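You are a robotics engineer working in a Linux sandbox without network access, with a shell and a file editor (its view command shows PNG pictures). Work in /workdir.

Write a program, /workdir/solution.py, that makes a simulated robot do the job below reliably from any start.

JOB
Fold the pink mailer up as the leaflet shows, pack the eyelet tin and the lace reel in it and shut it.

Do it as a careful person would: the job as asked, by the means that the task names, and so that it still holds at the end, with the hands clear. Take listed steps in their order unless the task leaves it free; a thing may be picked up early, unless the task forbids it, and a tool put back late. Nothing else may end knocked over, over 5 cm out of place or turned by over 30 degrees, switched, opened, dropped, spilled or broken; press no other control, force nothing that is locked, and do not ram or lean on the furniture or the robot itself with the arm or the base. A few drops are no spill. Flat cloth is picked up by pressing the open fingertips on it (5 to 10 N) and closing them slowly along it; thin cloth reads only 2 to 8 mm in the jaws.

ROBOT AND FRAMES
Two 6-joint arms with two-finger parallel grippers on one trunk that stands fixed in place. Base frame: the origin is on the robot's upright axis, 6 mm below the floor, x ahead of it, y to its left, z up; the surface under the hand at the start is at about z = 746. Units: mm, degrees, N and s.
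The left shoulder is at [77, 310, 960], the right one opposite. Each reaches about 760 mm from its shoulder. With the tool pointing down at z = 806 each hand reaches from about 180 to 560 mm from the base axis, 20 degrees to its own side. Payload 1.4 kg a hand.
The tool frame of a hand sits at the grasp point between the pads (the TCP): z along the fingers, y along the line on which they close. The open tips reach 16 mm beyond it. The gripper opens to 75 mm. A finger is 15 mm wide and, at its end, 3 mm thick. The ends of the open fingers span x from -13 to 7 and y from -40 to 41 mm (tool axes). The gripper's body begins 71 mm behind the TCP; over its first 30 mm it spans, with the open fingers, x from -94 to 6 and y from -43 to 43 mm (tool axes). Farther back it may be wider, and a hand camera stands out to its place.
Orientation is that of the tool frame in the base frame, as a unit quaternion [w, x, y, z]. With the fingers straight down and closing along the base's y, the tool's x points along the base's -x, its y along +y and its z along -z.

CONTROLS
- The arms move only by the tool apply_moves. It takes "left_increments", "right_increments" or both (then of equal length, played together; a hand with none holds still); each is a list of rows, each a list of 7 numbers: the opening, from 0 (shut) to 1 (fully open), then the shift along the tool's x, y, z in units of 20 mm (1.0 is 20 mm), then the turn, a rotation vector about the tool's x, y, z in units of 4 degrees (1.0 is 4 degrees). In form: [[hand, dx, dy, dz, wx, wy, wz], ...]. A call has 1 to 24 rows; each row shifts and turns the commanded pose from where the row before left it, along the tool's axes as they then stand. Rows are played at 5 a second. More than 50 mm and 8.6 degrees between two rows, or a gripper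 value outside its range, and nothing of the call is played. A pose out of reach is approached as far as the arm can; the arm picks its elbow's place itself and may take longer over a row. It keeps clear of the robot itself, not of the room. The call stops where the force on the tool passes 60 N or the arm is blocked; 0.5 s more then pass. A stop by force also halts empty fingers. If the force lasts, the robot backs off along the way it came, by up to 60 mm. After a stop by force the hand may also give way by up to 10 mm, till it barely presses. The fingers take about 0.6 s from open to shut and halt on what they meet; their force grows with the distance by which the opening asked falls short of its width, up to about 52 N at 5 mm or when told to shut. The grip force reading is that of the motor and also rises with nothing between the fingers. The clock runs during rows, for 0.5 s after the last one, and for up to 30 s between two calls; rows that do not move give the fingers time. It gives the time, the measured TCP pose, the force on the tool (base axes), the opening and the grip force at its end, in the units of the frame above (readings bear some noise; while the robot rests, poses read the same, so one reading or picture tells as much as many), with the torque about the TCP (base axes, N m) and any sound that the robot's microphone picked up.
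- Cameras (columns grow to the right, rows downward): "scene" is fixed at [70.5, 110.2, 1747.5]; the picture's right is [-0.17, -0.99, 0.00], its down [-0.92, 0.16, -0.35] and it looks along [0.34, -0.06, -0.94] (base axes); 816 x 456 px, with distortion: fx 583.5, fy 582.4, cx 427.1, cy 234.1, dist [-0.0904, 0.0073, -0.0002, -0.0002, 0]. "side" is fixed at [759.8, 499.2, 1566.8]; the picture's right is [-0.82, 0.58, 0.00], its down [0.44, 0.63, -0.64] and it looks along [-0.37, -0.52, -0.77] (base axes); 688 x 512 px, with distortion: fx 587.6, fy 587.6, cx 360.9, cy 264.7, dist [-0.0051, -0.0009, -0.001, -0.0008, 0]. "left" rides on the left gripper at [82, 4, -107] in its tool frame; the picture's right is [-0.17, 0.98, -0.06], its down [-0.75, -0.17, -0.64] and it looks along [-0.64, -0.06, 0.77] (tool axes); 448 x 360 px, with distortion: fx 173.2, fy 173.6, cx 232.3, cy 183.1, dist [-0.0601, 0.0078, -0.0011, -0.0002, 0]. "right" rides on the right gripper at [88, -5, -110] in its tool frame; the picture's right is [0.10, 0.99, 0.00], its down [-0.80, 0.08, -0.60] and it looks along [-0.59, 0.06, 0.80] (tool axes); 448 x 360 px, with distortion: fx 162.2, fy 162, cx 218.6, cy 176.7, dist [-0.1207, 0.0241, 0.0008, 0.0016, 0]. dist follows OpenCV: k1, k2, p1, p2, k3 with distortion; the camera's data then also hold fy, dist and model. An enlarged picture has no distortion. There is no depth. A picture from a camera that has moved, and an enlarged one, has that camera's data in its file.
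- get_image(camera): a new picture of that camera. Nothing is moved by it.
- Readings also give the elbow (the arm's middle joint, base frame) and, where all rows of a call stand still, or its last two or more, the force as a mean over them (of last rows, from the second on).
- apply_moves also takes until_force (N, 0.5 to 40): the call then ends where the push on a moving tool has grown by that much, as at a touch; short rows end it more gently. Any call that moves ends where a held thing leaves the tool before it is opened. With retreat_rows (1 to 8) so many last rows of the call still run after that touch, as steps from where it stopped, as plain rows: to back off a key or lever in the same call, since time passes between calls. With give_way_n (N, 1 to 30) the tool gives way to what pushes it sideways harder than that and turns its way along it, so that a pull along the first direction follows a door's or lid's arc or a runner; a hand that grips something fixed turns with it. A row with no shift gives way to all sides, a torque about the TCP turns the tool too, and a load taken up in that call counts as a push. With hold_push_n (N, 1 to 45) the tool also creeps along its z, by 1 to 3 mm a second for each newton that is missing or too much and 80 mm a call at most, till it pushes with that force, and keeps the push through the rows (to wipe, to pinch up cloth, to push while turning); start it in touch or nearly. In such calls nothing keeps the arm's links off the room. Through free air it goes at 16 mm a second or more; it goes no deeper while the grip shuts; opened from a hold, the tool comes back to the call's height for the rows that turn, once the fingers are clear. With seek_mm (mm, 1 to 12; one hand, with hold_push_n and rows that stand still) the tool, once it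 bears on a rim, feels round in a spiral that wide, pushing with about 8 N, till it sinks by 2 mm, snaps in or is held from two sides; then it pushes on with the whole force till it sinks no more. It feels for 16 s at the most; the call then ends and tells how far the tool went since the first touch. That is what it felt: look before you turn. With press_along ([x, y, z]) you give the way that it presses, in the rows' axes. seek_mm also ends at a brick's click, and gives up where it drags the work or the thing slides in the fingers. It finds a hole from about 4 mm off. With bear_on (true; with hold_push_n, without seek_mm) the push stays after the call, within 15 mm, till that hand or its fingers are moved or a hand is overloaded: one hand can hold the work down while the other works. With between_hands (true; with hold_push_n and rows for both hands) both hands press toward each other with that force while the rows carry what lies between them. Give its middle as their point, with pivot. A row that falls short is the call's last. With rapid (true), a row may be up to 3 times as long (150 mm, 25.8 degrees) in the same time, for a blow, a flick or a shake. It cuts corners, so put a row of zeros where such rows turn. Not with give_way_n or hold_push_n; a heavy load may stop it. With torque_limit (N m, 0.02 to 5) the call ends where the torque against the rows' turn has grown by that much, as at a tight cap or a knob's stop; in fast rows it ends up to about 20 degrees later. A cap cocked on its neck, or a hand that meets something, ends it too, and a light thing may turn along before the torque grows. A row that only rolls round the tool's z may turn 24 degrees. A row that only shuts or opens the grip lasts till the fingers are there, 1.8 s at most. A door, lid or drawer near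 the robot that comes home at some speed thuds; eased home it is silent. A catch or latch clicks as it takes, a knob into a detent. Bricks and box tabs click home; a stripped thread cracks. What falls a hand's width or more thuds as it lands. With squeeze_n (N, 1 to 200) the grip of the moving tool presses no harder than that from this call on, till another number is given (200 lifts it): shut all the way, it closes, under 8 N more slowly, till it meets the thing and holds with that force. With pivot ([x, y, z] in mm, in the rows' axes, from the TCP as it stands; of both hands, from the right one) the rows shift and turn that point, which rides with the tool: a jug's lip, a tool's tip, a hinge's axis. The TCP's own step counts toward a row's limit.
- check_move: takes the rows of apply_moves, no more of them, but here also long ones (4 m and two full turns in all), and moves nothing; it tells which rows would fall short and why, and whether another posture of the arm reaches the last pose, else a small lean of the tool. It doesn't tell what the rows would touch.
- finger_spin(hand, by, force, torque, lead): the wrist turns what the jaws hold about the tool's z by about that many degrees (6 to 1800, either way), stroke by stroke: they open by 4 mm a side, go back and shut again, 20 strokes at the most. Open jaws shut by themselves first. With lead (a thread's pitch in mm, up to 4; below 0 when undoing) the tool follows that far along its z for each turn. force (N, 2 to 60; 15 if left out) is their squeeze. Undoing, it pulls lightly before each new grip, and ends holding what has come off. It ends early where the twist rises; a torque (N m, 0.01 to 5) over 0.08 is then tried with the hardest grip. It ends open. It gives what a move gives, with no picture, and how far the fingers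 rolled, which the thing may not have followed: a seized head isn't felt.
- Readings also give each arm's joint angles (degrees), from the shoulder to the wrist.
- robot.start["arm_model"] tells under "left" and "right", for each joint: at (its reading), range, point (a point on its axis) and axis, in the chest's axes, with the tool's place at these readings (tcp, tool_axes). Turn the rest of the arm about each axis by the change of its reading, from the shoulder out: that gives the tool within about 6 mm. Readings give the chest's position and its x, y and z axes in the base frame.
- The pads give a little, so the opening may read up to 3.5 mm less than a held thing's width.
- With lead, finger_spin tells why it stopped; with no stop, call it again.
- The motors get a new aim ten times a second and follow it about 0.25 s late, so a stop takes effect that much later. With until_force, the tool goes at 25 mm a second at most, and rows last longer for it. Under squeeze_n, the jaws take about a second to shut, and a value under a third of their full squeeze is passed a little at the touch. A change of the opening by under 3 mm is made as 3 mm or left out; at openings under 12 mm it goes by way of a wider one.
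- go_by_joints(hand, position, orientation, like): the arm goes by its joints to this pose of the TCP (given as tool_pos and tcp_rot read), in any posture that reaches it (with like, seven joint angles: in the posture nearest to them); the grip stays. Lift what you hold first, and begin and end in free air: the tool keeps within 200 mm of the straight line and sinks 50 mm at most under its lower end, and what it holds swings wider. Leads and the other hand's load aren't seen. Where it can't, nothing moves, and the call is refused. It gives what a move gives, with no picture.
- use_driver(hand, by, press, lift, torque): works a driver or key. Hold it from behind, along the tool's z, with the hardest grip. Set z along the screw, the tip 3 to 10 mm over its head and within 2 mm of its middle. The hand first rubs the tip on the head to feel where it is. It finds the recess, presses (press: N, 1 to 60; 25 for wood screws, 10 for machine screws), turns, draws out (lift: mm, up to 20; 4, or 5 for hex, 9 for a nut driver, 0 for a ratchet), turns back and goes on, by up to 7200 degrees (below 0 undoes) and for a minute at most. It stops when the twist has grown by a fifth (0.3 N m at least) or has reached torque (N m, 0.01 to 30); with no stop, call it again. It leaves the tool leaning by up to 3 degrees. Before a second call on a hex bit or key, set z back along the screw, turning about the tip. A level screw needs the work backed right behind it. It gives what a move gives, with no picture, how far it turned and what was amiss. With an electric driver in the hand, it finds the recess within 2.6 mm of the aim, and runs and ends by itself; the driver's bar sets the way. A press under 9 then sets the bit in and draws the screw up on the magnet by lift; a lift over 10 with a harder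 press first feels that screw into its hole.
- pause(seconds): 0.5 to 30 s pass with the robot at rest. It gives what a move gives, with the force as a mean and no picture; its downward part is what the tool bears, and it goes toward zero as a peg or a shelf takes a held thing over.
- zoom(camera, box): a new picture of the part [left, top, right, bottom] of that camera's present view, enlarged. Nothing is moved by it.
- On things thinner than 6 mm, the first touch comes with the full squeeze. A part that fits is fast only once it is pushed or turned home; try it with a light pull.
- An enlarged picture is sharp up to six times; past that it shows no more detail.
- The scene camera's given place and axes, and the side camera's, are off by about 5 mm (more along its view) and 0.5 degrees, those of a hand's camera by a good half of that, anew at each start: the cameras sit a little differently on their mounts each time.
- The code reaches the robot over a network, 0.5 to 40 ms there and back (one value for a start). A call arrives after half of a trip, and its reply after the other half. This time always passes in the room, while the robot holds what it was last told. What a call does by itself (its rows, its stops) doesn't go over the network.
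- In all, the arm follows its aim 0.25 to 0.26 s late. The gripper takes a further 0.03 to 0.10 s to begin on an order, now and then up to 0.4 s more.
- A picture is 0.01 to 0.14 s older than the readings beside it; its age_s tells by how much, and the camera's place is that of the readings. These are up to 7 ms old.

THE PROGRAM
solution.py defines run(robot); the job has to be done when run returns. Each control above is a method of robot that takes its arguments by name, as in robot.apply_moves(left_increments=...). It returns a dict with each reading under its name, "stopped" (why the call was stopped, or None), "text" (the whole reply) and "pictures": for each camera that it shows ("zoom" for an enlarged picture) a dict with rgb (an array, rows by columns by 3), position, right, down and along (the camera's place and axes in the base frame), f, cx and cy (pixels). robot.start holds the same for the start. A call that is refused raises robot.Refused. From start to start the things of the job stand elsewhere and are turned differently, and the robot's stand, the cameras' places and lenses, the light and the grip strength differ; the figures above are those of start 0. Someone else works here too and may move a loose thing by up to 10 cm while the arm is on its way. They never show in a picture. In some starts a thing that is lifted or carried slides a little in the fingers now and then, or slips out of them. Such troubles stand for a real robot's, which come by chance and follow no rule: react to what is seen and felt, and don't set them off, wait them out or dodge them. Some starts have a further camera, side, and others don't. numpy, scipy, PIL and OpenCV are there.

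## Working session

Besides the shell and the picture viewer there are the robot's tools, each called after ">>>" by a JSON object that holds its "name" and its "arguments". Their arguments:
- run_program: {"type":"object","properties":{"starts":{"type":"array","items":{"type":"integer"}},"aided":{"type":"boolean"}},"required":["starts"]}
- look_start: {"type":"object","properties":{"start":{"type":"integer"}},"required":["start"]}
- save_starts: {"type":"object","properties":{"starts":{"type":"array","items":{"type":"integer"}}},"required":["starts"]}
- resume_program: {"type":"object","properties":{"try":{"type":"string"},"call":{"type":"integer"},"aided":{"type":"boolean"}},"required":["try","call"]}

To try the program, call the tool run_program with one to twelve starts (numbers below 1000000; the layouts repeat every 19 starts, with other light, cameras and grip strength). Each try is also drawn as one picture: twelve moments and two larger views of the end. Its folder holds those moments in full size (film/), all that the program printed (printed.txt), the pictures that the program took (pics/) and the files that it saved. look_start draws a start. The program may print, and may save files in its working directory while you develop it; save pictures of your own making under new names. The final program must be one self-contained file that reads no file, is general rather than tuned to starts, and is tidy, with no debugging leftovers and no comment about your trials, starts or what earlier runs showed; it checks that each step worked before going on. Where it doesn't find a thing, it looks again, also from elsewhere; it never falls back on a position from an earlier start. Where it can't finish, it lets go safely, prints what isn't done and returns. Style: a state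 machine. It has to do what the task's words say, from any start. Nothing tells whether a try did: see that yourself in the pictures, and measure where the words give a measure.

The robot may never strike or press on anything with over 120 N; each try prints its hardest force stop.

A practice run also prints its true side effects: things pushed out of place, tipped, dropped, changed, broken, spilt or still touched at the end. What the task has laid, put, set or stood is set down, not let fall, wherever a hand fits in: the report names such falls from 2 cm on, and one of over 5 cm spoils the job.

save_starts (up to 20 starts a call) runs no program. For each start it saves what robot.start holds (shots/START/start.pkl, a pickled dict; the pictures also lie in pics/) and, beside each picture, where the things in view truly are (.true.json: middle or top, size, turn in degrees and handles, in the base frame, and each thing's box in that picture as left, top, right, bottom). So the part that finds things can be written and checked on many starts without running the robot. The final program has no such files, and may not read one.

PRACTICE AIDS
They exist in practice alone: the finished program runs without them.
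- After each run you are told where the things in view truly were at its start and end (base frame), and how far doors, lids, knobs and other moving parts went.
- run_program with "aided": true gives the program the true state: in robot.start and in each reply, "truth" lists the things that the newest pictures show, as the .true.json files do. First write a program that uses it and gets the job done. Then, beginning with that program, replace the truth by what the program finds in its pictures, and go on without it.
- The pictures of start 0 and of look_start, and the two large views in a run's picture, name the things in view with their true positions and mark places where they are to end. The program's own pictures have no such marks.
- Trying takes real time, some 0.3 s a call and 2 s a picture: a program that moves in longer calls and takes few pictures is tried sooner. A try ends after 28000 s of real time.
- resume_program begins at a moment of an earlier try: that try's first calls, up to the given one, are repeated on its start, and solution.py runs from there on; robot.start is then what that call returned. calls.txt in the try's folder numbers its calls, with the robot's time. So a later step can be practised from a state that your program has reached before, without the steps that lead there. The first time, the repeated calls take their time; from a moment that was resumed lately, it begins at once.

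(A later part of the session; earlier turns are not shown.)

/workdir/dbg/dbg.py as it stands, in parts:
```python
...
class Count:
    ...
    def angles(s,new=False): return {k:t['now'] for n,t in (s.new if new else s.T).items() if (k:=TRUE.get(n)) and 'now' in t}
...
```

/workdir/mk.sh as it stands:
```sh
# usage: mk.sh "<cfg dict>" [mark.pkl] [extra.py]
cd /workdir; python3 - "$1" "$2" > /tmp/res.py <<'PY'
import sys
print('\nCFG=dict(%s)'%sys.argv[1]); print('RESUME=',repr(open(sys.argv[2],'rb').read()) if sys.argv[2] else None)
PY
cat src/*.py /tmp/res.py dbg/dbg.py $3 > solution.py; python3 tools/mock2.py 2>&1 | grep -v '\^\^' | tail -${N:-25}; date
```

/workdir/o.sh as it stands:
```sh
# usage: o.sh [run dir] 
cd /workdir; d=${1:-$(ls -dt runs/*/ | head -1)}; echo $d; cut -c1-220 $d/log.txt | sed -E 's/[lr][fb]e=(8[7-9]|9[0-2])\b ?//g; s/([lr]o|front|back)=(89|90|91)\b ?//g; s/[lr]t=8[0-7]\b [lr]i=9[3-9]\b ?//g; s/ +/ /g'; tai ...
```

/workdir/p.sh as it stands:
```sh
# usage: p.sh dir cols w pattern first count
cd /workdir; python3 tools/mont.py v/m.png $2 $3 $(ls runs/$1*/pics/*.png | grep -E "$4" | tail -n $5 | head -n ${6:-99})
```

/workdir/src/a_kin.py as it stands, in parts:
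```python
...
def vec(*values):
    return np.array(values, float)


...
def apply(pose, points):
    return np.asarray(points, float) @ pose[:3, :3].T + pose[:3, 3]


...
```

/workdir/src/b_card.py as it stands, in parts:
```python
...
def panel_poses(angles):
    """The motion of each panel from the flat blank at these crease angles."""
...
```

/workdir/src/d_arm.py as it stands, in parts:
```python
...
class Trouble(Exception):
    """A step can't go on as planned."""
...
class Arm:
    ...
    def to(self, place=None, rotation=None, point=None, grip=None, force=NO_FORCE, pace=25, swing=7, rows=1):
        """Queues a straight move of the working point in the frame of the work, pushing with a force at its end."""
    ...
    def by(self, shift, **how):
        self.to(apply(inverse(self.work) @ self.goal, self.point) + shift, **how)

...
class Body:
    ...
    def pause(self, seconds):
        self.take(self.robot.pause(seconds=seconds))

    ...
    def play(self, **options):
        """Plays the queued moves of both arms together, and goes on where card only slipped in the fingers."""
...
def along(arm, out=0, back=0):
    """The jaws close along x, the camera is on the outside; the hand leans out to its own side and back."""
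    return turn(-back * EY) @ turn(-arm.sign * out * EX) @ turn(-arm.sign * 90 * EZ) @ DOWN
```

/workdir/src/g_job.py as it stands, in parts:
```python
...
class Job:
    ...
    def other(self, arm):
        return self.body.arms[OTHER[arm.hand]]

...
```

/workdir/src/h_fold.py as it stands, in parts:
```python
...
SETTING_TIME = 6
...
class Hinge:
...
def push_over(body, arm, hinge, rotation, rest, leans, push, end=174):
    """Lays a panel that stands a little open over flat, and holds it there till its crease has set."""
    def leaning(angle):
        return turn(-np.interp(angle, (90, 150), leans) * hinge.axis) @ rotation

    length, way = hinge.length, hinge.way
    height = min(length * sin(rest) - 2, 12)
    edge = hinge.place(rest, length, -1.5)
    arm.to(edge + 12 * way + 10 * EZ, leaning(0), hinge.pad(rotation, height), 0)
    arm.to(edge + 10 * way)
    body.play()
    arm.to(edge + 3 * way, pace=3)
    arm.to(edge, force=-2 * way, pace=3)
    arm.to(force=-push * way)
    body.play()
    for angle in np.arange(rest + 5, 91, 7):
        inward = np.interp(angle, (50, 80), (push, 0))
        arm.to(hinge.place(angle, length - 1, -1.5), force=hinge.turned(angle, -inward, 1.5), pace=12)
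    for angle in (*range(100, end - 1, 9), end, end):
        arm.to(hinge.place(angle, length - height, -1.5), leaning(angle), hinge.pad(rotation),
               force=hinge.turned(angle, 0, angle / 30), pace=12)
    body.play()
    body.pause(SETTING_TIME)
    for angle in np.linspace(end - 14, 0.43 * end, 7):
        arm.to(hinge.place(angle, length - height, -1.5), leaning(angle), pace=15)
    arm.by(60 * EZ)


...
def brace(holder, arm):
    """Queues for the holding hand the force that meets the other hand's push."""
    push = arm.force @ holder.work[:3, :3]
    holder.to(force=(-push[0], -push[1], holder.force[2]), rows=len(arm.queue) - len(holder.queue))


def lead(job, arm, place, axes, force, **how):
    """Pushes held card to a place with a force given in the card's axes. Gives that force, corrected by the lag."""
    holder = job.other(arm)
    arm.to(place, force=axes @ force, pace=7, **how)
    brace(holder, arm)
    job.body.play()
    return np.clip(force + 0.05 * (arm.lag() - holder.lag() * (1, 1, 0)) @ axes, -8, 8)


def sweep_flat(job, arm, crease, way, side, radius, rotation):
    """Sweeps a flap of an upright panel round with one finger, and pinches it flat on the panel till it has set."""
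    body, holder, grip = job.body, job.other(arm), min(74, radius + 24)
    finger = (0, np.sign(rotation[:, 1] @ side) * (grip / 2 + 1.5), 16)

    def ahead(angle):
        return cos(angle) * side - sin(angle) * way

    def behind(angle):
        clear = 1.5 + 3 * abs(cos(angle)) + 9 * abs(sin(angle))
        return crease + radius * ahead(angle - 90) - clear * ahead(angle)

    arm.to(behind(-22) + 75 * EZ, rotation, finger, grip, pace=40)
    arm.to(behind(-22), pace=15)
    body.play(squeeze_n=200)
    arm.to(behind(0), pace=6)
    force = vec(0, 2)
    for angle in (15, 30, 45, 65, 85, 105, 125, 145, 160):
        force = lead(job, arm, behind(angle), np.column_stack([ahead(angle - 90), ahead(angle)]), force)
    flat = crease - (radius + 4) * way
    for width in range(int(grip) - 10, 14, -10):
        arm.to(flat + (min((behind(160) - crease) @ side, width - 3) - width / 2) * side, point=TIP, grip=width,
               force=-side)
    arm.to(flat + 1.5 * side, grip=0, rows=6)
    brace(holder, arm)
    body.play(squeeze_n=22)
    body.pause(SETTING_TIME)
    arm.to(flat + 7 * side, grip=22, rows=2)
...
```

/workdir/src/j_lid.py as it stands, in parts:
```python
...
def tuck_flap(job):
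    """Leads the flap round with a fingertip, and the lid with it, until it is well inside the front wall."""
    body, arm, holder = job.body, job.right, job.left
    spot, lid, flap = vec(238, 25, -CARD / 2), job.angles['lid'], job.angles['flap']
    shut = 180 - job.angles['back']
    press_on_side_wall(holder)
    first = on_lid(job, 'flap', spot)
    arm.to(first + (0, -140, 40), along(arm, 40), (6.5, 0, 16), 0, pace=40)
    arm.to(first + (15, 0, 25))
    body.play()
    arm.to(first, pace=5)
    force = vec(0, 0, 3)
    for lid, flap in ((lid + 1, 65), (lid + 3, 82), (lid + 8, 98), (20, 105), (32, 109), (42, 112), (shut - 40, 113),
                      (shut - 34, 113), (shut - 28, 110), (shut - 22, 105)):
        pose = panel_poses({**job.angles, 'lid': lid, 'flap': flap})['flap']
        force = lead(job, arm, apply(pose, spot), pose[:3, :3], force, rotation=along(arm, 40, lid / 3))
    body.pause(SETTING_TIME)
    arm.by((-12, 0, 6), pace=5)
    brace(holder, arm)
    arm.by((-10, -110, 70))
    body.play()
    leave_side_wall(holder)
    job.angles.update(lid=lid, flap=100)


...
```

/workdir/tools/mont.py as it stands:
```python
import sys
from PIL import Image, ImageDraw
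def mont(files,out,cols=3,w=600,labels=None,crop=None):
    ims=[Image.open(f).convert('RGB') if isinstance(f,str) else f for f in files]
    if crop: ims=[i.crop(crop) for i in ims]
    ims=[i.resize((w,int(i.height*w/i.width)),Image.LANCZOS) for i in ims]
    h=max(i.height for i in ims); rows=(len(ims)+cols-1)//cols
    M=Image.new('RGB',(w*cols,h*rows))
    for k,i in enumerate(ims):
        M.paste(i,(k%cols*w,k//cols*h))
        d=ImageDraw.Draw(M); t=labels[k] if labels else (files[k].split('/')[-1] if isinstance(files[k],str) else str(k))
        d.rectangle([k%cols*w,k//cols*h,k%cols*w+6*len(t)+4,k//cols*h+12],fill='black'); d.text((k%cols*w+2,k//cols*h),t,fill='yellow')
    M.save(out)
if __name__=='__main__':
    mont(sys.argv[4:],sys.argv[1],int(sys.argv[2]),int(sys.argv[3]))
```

View /workdir/v/m.png

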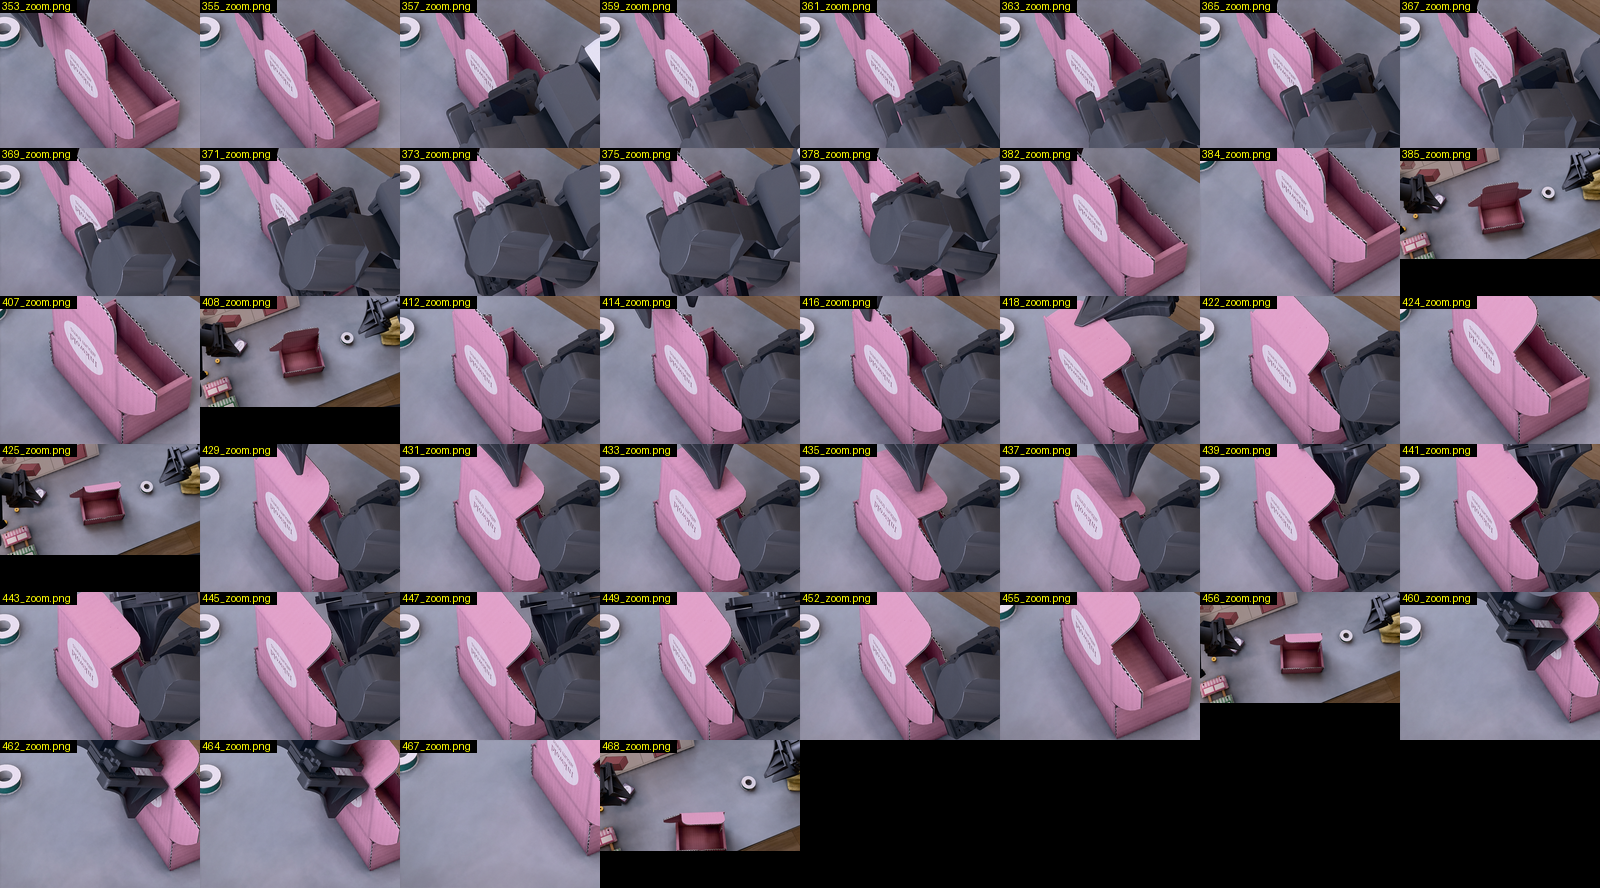

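```bash
cd /workdir && python3 - <<'E'
p='src/h_fold.py'; s=open(p).read()
a=s.index("def lead("); b=s.index("def sweep_flat")
s=s[:a]+'''def lead(job, arm, places, axes, rotations, force):
    """Pushes held card along a path. The aim stays just ahead of the finger, and the force follows its lag."""
    holder, last, aim, reached = job.other(arm), len(places) - 1, 0, 0
    for _ in range(last):
        for aim in range(aim + 1, min(reached + 3, last) + 1) or [aim]:
            arm.to(places[aim], rotations[aim], force=axes[aim] @ force)
        brace(holder, arm)
        job.body.play()
        lag = arm.lag() - holder.lag() * (1, 1, 0)
        reached = np.linalg.norm(places - (places[aim] - lag), axis=1).argmin()
        force = force + 0.07 * lag @ axes[aim]
        if aim == last and reached >= last - 1:
            return
        if np.linalg.norm(force) > 11:
            break
    raise Trouble(f'the card does not give way to the {arm.hand} finger')


'''+s[b:]
a=s.index("    force = vec(0, 2)"); b=s.index("    flat = crease")
s=s[:a]+'''    angles = range(0, 161, 8)
    lead(job, arm, [behind(angle) for angle in angles],
         [np.column_stack([ahead(angle - 100), ahead(angle - 10)]) for angle in angles], [rotation] * len(angles), vec(0, 2))
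'''+s[b:]
open(p,'w').write(s)
p='src/j_lid.py'; s=open(p).read()
a=s.index("    force = vec(0, 0, 3)"); b=s.index("    body.pause(SETTING_TIME)\n    arm.by((-12")
s=s[:a]+'''    lids = np.r_[np.linspace(lid, lid + 10, 9)[:-1], np.arange(lid + 10, shut - 20, 2.5)]
    flaps = np.interp(lids, (lid, lid + 10, shut - 42, shut - 33, shut - 20), (flap, 100, 113, 113, 104))
    poses = np.array([panel_poses({**job.angles, 'lid': a, 'flap': b})['flap'] for a, b in zip(lids, flaps)])
    lead(job, arm, [apply(pose, spot) for pose in poses], poses[:, :3, :3], [along(arm, 40, a / 3) for a in lids], vec(0, 0, 3))
'''+s[b:]
s=s.replace("job.angles.update(lid=lid, flap=100)","job.angles.update(lid=lids[-1], flap=100)")
open(p,'w').write(s)
E
N=25 sh mk.sh "trace=['left wing','tuck','shut'],cams=('side',),zoom=(140,(10,0,80))" runs/059_start0/mark_294.pkl | cut -c1-150
```

```text
left wing
  warn [('fold_wing', 1115), ('take_lid', 1110), ('pinch', 713)] {'r lid': 2, 'r flap': -1}
  warn [('fold_wing', 1118), ('sweep_flat', 977), ('lead', 949)] {'l left wing': -1}
  warn [('fold_wing', 1118), ('sweep_flat', 985)] {'l flap': 0, 'l lid': 0}
right wing
  warn [('fold_wing', 1115), ('take_lid', 1110), ('pinch', 713)] {'l lid': 2, 'l flap': -1}
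  warn [('fold_wing', 1118), ('sweep_flat', 977), ('lead', 949)] {'r right wing': 0}
  warn [('fold_wing', 1118), ('sweep_flat', 985)] {'r flap': 0, 'r lid': 0}
flap
  warn [('crease_flap', 1150), ('take_lid', 1110), ('pinch', 713)] {'r flap': -1}
tuck
  warn [('tuck_flap', 1179), ('lead', 949)] {'r flap': -1}
shut
  warn [('press_lid', 1196)] {'r lid': -1, 'r flap': -1}
end
mock time 156
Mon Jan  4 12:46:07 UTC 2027
```

>>> {"name": "resume_program", "arguments": {"try": "059_start0", "call": 294, "aided": true}}

```text
start 0: the program ran to its end; ended at 661 s after 111 calls; force stops 0; side effects: none; picture: runs/062_start0/film.png
truly, at the start (base frame, mm): pink mailer middle [334.0, -16.0, 748.0], turned -101.0 degrees; eyelet tin middle [511.0, 215.0, 754.0], turned -42.0 degrees; pink mailer inside top [338.0, -17.0, 749.0], turned -101.0 degrees; lace reel middle [435.0, -224.0, 755.0], turned 5.0 degrees; spacer strip middle [227.0, 436.0, 759.0], turned 12.0 degrees; board rest middle [239.0, 494.0, 752.0], turned -6.0 degrees; spacer strip middle [240.0, 534.0, 759.0], turned -12.0 degrees; spacer strip middle [237.0, 389.0, 759.0], turned 12.0 degrees; pink mailer right inner wall middle [301.0, -189.0, 748.0], turned to -0.0 degrees (shut 90.0, open 0.0); pink mailer right wall top middle [307.0, -157.0, 748.0], turned to -0.0 degrees (shut 90.0, open 0.0); spacer strip middle [178.0, 485.0, 755.0], turned -26.0 degrees; pink mailer right back ear middle [393.0, -126.0, 748.0], turned to 0.0 degrees (shut 90.0, open 0.0); pink mailer right outer wall middle [314.0, -124.0, 748.0], turned to -0.0 degrees (shut 90.0, open 0.0); book back board middle [359.0, 513.0, 769.0], turned -78.0 degrees; spacer strip middle [197.0, 577.0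, 756.0], turned 12.0 degrees; pink mailer right lid wing middle [472.0, -134.0, 748.0], turned to 0.0 degrees (shut 90.0, open 0.0)
truly, at the end (base frame, mm): pink mailer middle [312.0, -27.0, 748.0], turned -89.0 degrees; eyelet tin middle [511.0, 215.0, 754.0], turned -42.0 degrees; pink mailer inside top [316.0, -27.0, 749.0], turned -89.0 degrees; lace reel middle [472.0, -232.0, 755.0], turned -6.0 degrees; thumb nut middle [466.0, 308.0, 752.0], turned 102.0 degrees; book page middle [356.0, 318.0, 760.0], turned -78.0 degrees; thumb nut middle [421.0, 359.0, 752.0], turned 143.0 degrees; board rest middle [316.0, 310.0, 751.0], turned -78.0 degrees; pink mailer right lid wing middle [328.0, -89.0, 849.0], turned to 101.6 degrees (shut 90.0, open 0.0); pink mailer left lid wing middle [326.0, 35.0, 849.0], turned to 102.1 degrees (shut 90.0, open 0.0); pink mailer right wall top middle [313.0, -102.0, 809.0], turned to 80.3 degrees (shut 90.0, open 0.0); pink mailer left wall top middle [311.0, 48.0, 809.0], turned to 85.5 degrees (shut 90.0, open 0.0); book page middle [276.0, 301.0, 760.0], turned -78.0 degrees; yellow baby t-shirt middle [488.0, -456.0, 768.0], its own corners (two of the hem, then the upper outer ends) [[445.0, -546.0, 748.0], [491.0, -521.0, 768.0], [596.0, -514.0, 749.0], [432.0, -373.0, 747.0]], the middle of its top edge [579.0, -466.0, 754.0], 26% lying open; pink mailer right outer wall middle [313.0, -106.0, 779.0], turned to 89.6 degrees (shut 90.0, open 0.0); pink mailer left outer wall middle [311.0, 51.0, 779.0], turned to 89.6 degrees (shut 90.0, open 0.0)
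truly, parts that move: pink mailer right inner wall turns from 90 (shut) to 0 (open) degrees: -0 at the start, -0 to 99.1 on the way, 99 at the end; pink mailer right wall top turns from 90 (shut) to 0 (open) degrees: -0 at the start, -0 to 80.3 on the way, 80.3 at the end; pink mailer right back ear turns from 90 (shut) to 0 (open) degrees: 0 at the start, 0 to 0 on the way, 0 at the end; pink mailer right outer wall turns from 90 (shut) to 0 (open) degrees: -0 at the start, -0 to 89.6 on the way, 89.6 at the end; pink mailer right lid wing turns from 90 (shut) to 0 (open) degrees: 0 at the start, 0 to 172 on the way, 101.6 at the end; pink mailer left lid wing turns from 90 (shut) to 0 (open) degrees: 0.1 at the start, 0.1 to 172 on the way, 102.1 at the end; pink mailer left wall top turns from 90 (shut) to 0 (open) degrees: 85.5 at the start, 85.5 to 85.5 on the way, 85.5 at the end; pink mailer left outer wall turns from 90 (shut) to 0 (open) degrees: 89.6 at the start, 89.6 to 90.4 on the way, 89.6 at the end
```

```bash
cd /workdir && sh o.sh | tail -110; sh p.sh 062 8 200 zoom 24 48
```

```text
runs/062_start0/
MARK 294 left wing t=488
take_lid r 51,-44,148 off 1,-1,0 F 0.0,0.0,0.0 w60 | == 296 [0. 0. 0.] 0 lt=86 
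pinch r 51,-44,148 off 0,-1,-5 F 0.0,0.0,0.0 w3 | == 298 [-0. 1. 0.] 0 lt=86 
sweep_fl l 69,95,104 off 3,1,0 F 0.0,0.0,0.0 w57 | r 50,-44,148 off -0,-1,-5 F 0.0,0.0,-3.0 w2 | == 300 [0. 0. 0.] 0 
lead l 43,100,104 off 1,-1,0 F -1.9,-0.5,0.0 w57 | r 50,-44,148 off 2,-2,-5 F 1.9,0.5,-3.0 w2 | == 302 [-1. -0. 0.] 1 lw=12 
lead l 32,97,104 off 5,1,1 F -1.5,-1.3,0.0 w57 | r 50,-44,148 off 0,-2,-5 F 1.5,1.3,-3.0 w2 | == 304 [-1. -1. 0.] 1 lw=21 
lead l 25,91,104 off 8,5,1 F -1.3,-2.0,0.0 w57 | r 50,-44,148 off -0,-1,-5 F 1.3,2.0,-3.0 w2 | == 306 [-1. -1. 0.] 1 lw=28 
lead l 22,88,104 off 4,2,1 F -1.5,-2.6,0.0 w57 | r 50,-44,148 off -0,-1,-5 F 1.5,2.6,-3.0 w2 | == 308 [-2. -1. 0.] 1 lw=47 
lead l 17,79,104 off 3,-0,1 F -1.0,-3.2,0.0 w57 | r 50,-44,148 off -0,-1,-5 F 1.0,3.2,-3.0 w2 | == 310 [-2. -1. 0.] 1 lw=75 
lead l 15,65,104 off 1,-3,2 F 0.2,-3.4,0.0 w57 | r 50,-44,148 off -1,-0,-5 F -0.2,3.4,-3.0 w2 | == 312 [-2. -0. 0.] 1 lw=110 
lead l 23,46,104 off 4,-3,4 F 1.7,-2.7,0.0 w57 | r 50,-44,148 off -2,-0,-5 F -1.7,2.7,-3.0 w2 | == 314 [-3. -0. 0.] 0 lw=149 
lead l 31,39,104 off 6,-1,3 F 1.9,-2.1,0.0 w57 | r 50,-44,148 off -2,-1,-5 F -1.9,2.1,-3.0 w2 | == 316 [-3. 1. 0.] 0 lw=170 
sweep_fl l 48,30,104 off -1,4,-2 F 0.0,0.0,0.0 w7 | r 50,-44,148 off 1,-2,-5 F 0.0,0.0,-3.0 w3 | == 318 [1. 0. 0.] 0 lw=172 
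fold_win l 15,230,130 off 2,-0,1 F 0.0,0.0,0.0 w57 | == 322 [2. 0. 0.] 0 lw=102 lt=86 
 == look 327 [2. 0. 0.] 0 lw=102 
MARK 327 right wing t=533
 == look 346 [ 4. -3. 0.] 0 lw=102 rw=102 
MARK 346 flap t=577
 == look 357 [ 1. -2. 0.] 1 lw=102 rw=102 
MARK 357 tuck t=610
tuck_fla l -10,76,63 off 1,3,-4 F 0.0,-1.0,-14.0 w56 | r 40,25,204 off -0,-1,-0 F 0.0,0.0,0.0 w0 | == 359 [0. 0. 0.] 0 flap=49 lw=102 rw=102 
lead l -10,76,63 off 2,3,-4 F 0.9,0.0,-14.0 w57 | r 12,25,168 off -4,-4,-7 F -0.9,0.0,-2.9 w0 | == 361 [ 0. -1. 0.] 0 lid=11 flap=63 lw=102 rw=102 
lead l -10,76,63 off 0,4,-4 F -1.1,-0.5,-14.0 w56 | r 1,25,145 off 8,-4,7 F 1.1,0.5,-2.2 w0 | == 363 [ 0. -1. 0.] 0 lid=9 flap=87 lw=102 rw=102 
lead l -10,76,63 off 1,3,-4 F -0.7,-1.1,-14.0 w57 | r -2,25,142 off 8,-3,7 F 0.7,1.1,-2.6 w0 | == 365 [ 0. -1. 0.] 0 lid=12 flap=90 lw=102 rw=102 
lead l -10,76,63 off 1,3,-3 F -0.4,-1.5,-14.0 w56 | r -6,25,140 off 4,-3,5 F 0.4,1.5,-3.1 w0 | == 367 [ 0. -1. 0.] 0 lid=16 flap=94 lw=102 rw=102 
lead l -10,76,63 off 1,3,-4 F -0.6,-2.0,-14.0 w56 | r -12,25,134 off -0,1,2 F 0.6,2.0,-3.4 w0 | == 369 [ 1. -1. 0.] 0 lid=16 flap=102 lw=102 rw=102 
lead l -10,76,63 off 0,3,-4 F -1.3,-2.1,-14.0 w56 | r -20,25,124 off -2,2,-6 F 1.3,2.1,-3.4 w0 | == 371 [ 1. -1. 0.] 0 lid=4 flap=86 lw=102 rw=102 
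lead l -10,76,63 off -0,3,-4 F -2.1,-2.2,-14.0 w56 | r -28,25,110 off 9,2,-2 F 2.1,2.2,-2.5 w0 | == 373 [ 0. -1. 0.] 0 lid=4 flap=56 lw=102 rw=102 
lead l -10,76,63 off 0,3,-4 F -1.9,-2.3,-14.0 w56 | r -33,25,99 off 9,5,2 F 1.9,2.3,-2.1 w0 | == 375 [ 0. -1. 0.] 0 lid=5 flap=62 lw=102 rw=102 
lead l -10,76,63 off 0,3,-4 F -1.5,-2.1,-14.0 w56 | r -35,25,91 off 6,5,2 F 1.5,2.1,-2.1 w0 | == 377 [ 0. -1. 0.] 0 lid=7 flap=68 lw=102 rw=102 
lead l -10,76,63 off 0,3,-4 F -1.2,-2.0,-14.0 w56 | r -37,25,84 off 6,5,2 F 1.2,2.0,-2.1 w0 | == 379 [ 0. -1. 0.] 0 lid=8 flap=72 lw=102 rw=102 
lead l -10,76,63 off 0,3,-4 F -0.9,-1.9,-14.0 w56 | r -40,25,76 off 4,4,2 F 0.9,1.9,-2.2 w0 | == 381 [ 0. -1. 0.] 0 lid=10 flap=76 lw=102 rw=102 
lead l -10,76,63 off 1,2,-4 F -0.7,-1.7,-14.0 w56 | r -43,25,69 off 3,4,1 F 0.7,1.7,-2.3 w0 | == 383 [ 0. -1. 0.] 0 lid=12 flap=81 lw=102 rw=102 
lead l -10,76,63 off 1,2,-4 F -0.6,-1.6,-14.0 w56 | r -44,25,65 off -1,1,-3 F 0.6,1.6,-2.4 w0 | == 385 [ 0. -1. 0.] 0 lid=4 flap=56 lw=102 rw=102 
tuck_fla l -10,76,63 off 1,3,-4 F 0.0,0.0,-14.0 w57 | r -66,-85,141 off 3,3,-0 F 0.0,0.0,0.0 w0 | == 388 [ 0. -1. 0.] 0 lid=4 flap=55 lw=102 rw=102 
 == look 393 [ 0. -3. 0.] 0 lw=102 rw=102 
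MARK 393 shut t=644
press_li r -30,0,62 off 9,0,19 F 0.0,0.0,-2.0 w60 | == 395 [-91. 1. 1.] 0 1 lid=11 flap=55 lw=102 rw=102 
press_li r -30,0,62 off 6,1,17 F 0.0,0.0,-6.0 w60 | == 397 [-91. 0. 4.] 0 5 lid=18 flap=55 lw=102 rw=102 
press_li r -30,0,62 off -27,-24,-35 F 0.0,0.0,-12.0 w60 | == 399 [-117. -10. 0.] 3 lid=18 lw=102 rw=102 
 == look 405 [-105. 1. 0.] 1 lw=102 lt=86 rw=102 rt=80
MARK 405 end t=661
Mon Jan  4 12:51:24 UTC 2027
```

View /workdir/v/m.png

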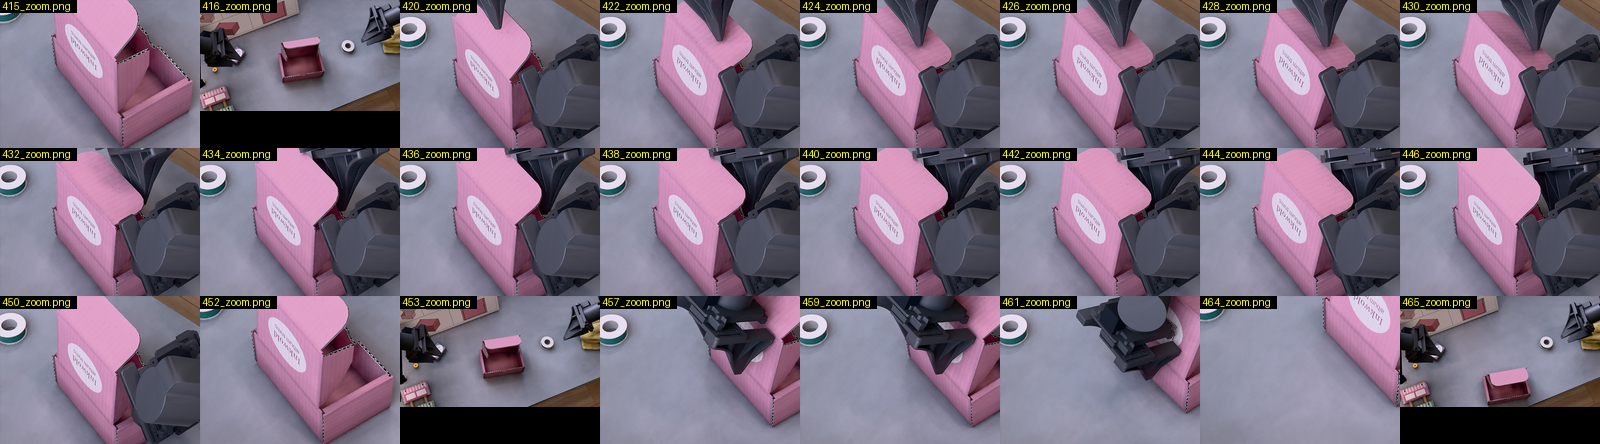

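```bash
cd /workdir && wc -l src/* dbg/* && cat mk.sh o.sh p.sh
```

```text
  125 src/a_kin.py
   64 src/b_card.py
  138 src/c_see.py
  216 src/d_arm.py
   76 src/e_cal.py
   67 src/g_job.py
  408 src/h_fold.py
  108 src/j_lid.py
   24 src/z_run.py
   90 dbg/dbg.py
 1316 total
# usage: mk.sh "<cfg dict>" [mark.pkl] [extra.py]
cd /workdir; python3 - "$1" "$2" > /tmp/res.py <<'PY'
import sys
print('\nCFG=dict(%s)'%sys.argv[1]); print('RESUME=',repr(open(sys.argv[2],'rb').read()) if sys.argv[2] else None)
PY
cat src/*.py /tmp/res.py dbg/dbg.py $3 > solution.py; python3 tools/mock2.py 2>&1 | grep -v '\^\^' | tail -${N:-25}; date
# usage: o.sh [run dir] 
cd /workdir; d=${1:-$(ls -dt runs/*/ | head -1)}; echo $d; cut -c1-220 $d/log.txt | sed -E 's/[lr][fb]e=(8[7-9]|9[0-2])\b ?//g; s/([lr]o|front|back)=(89|90|91)\b ?//g; s/[lr]t=8[0-7]\b [lr]i=9[3-9]\b ?//g; s/ +/ /g'; tail -5 $d/printed.txt; date
# usage: p.sh dir cols w pattern first count
cd /workdir; python3 tools/mont.py v/m.png $2 $3 $(ls runs/$1*/pics/*.png | grep -E "$4" | tail -n $5 | head -n ${6:-99})
```

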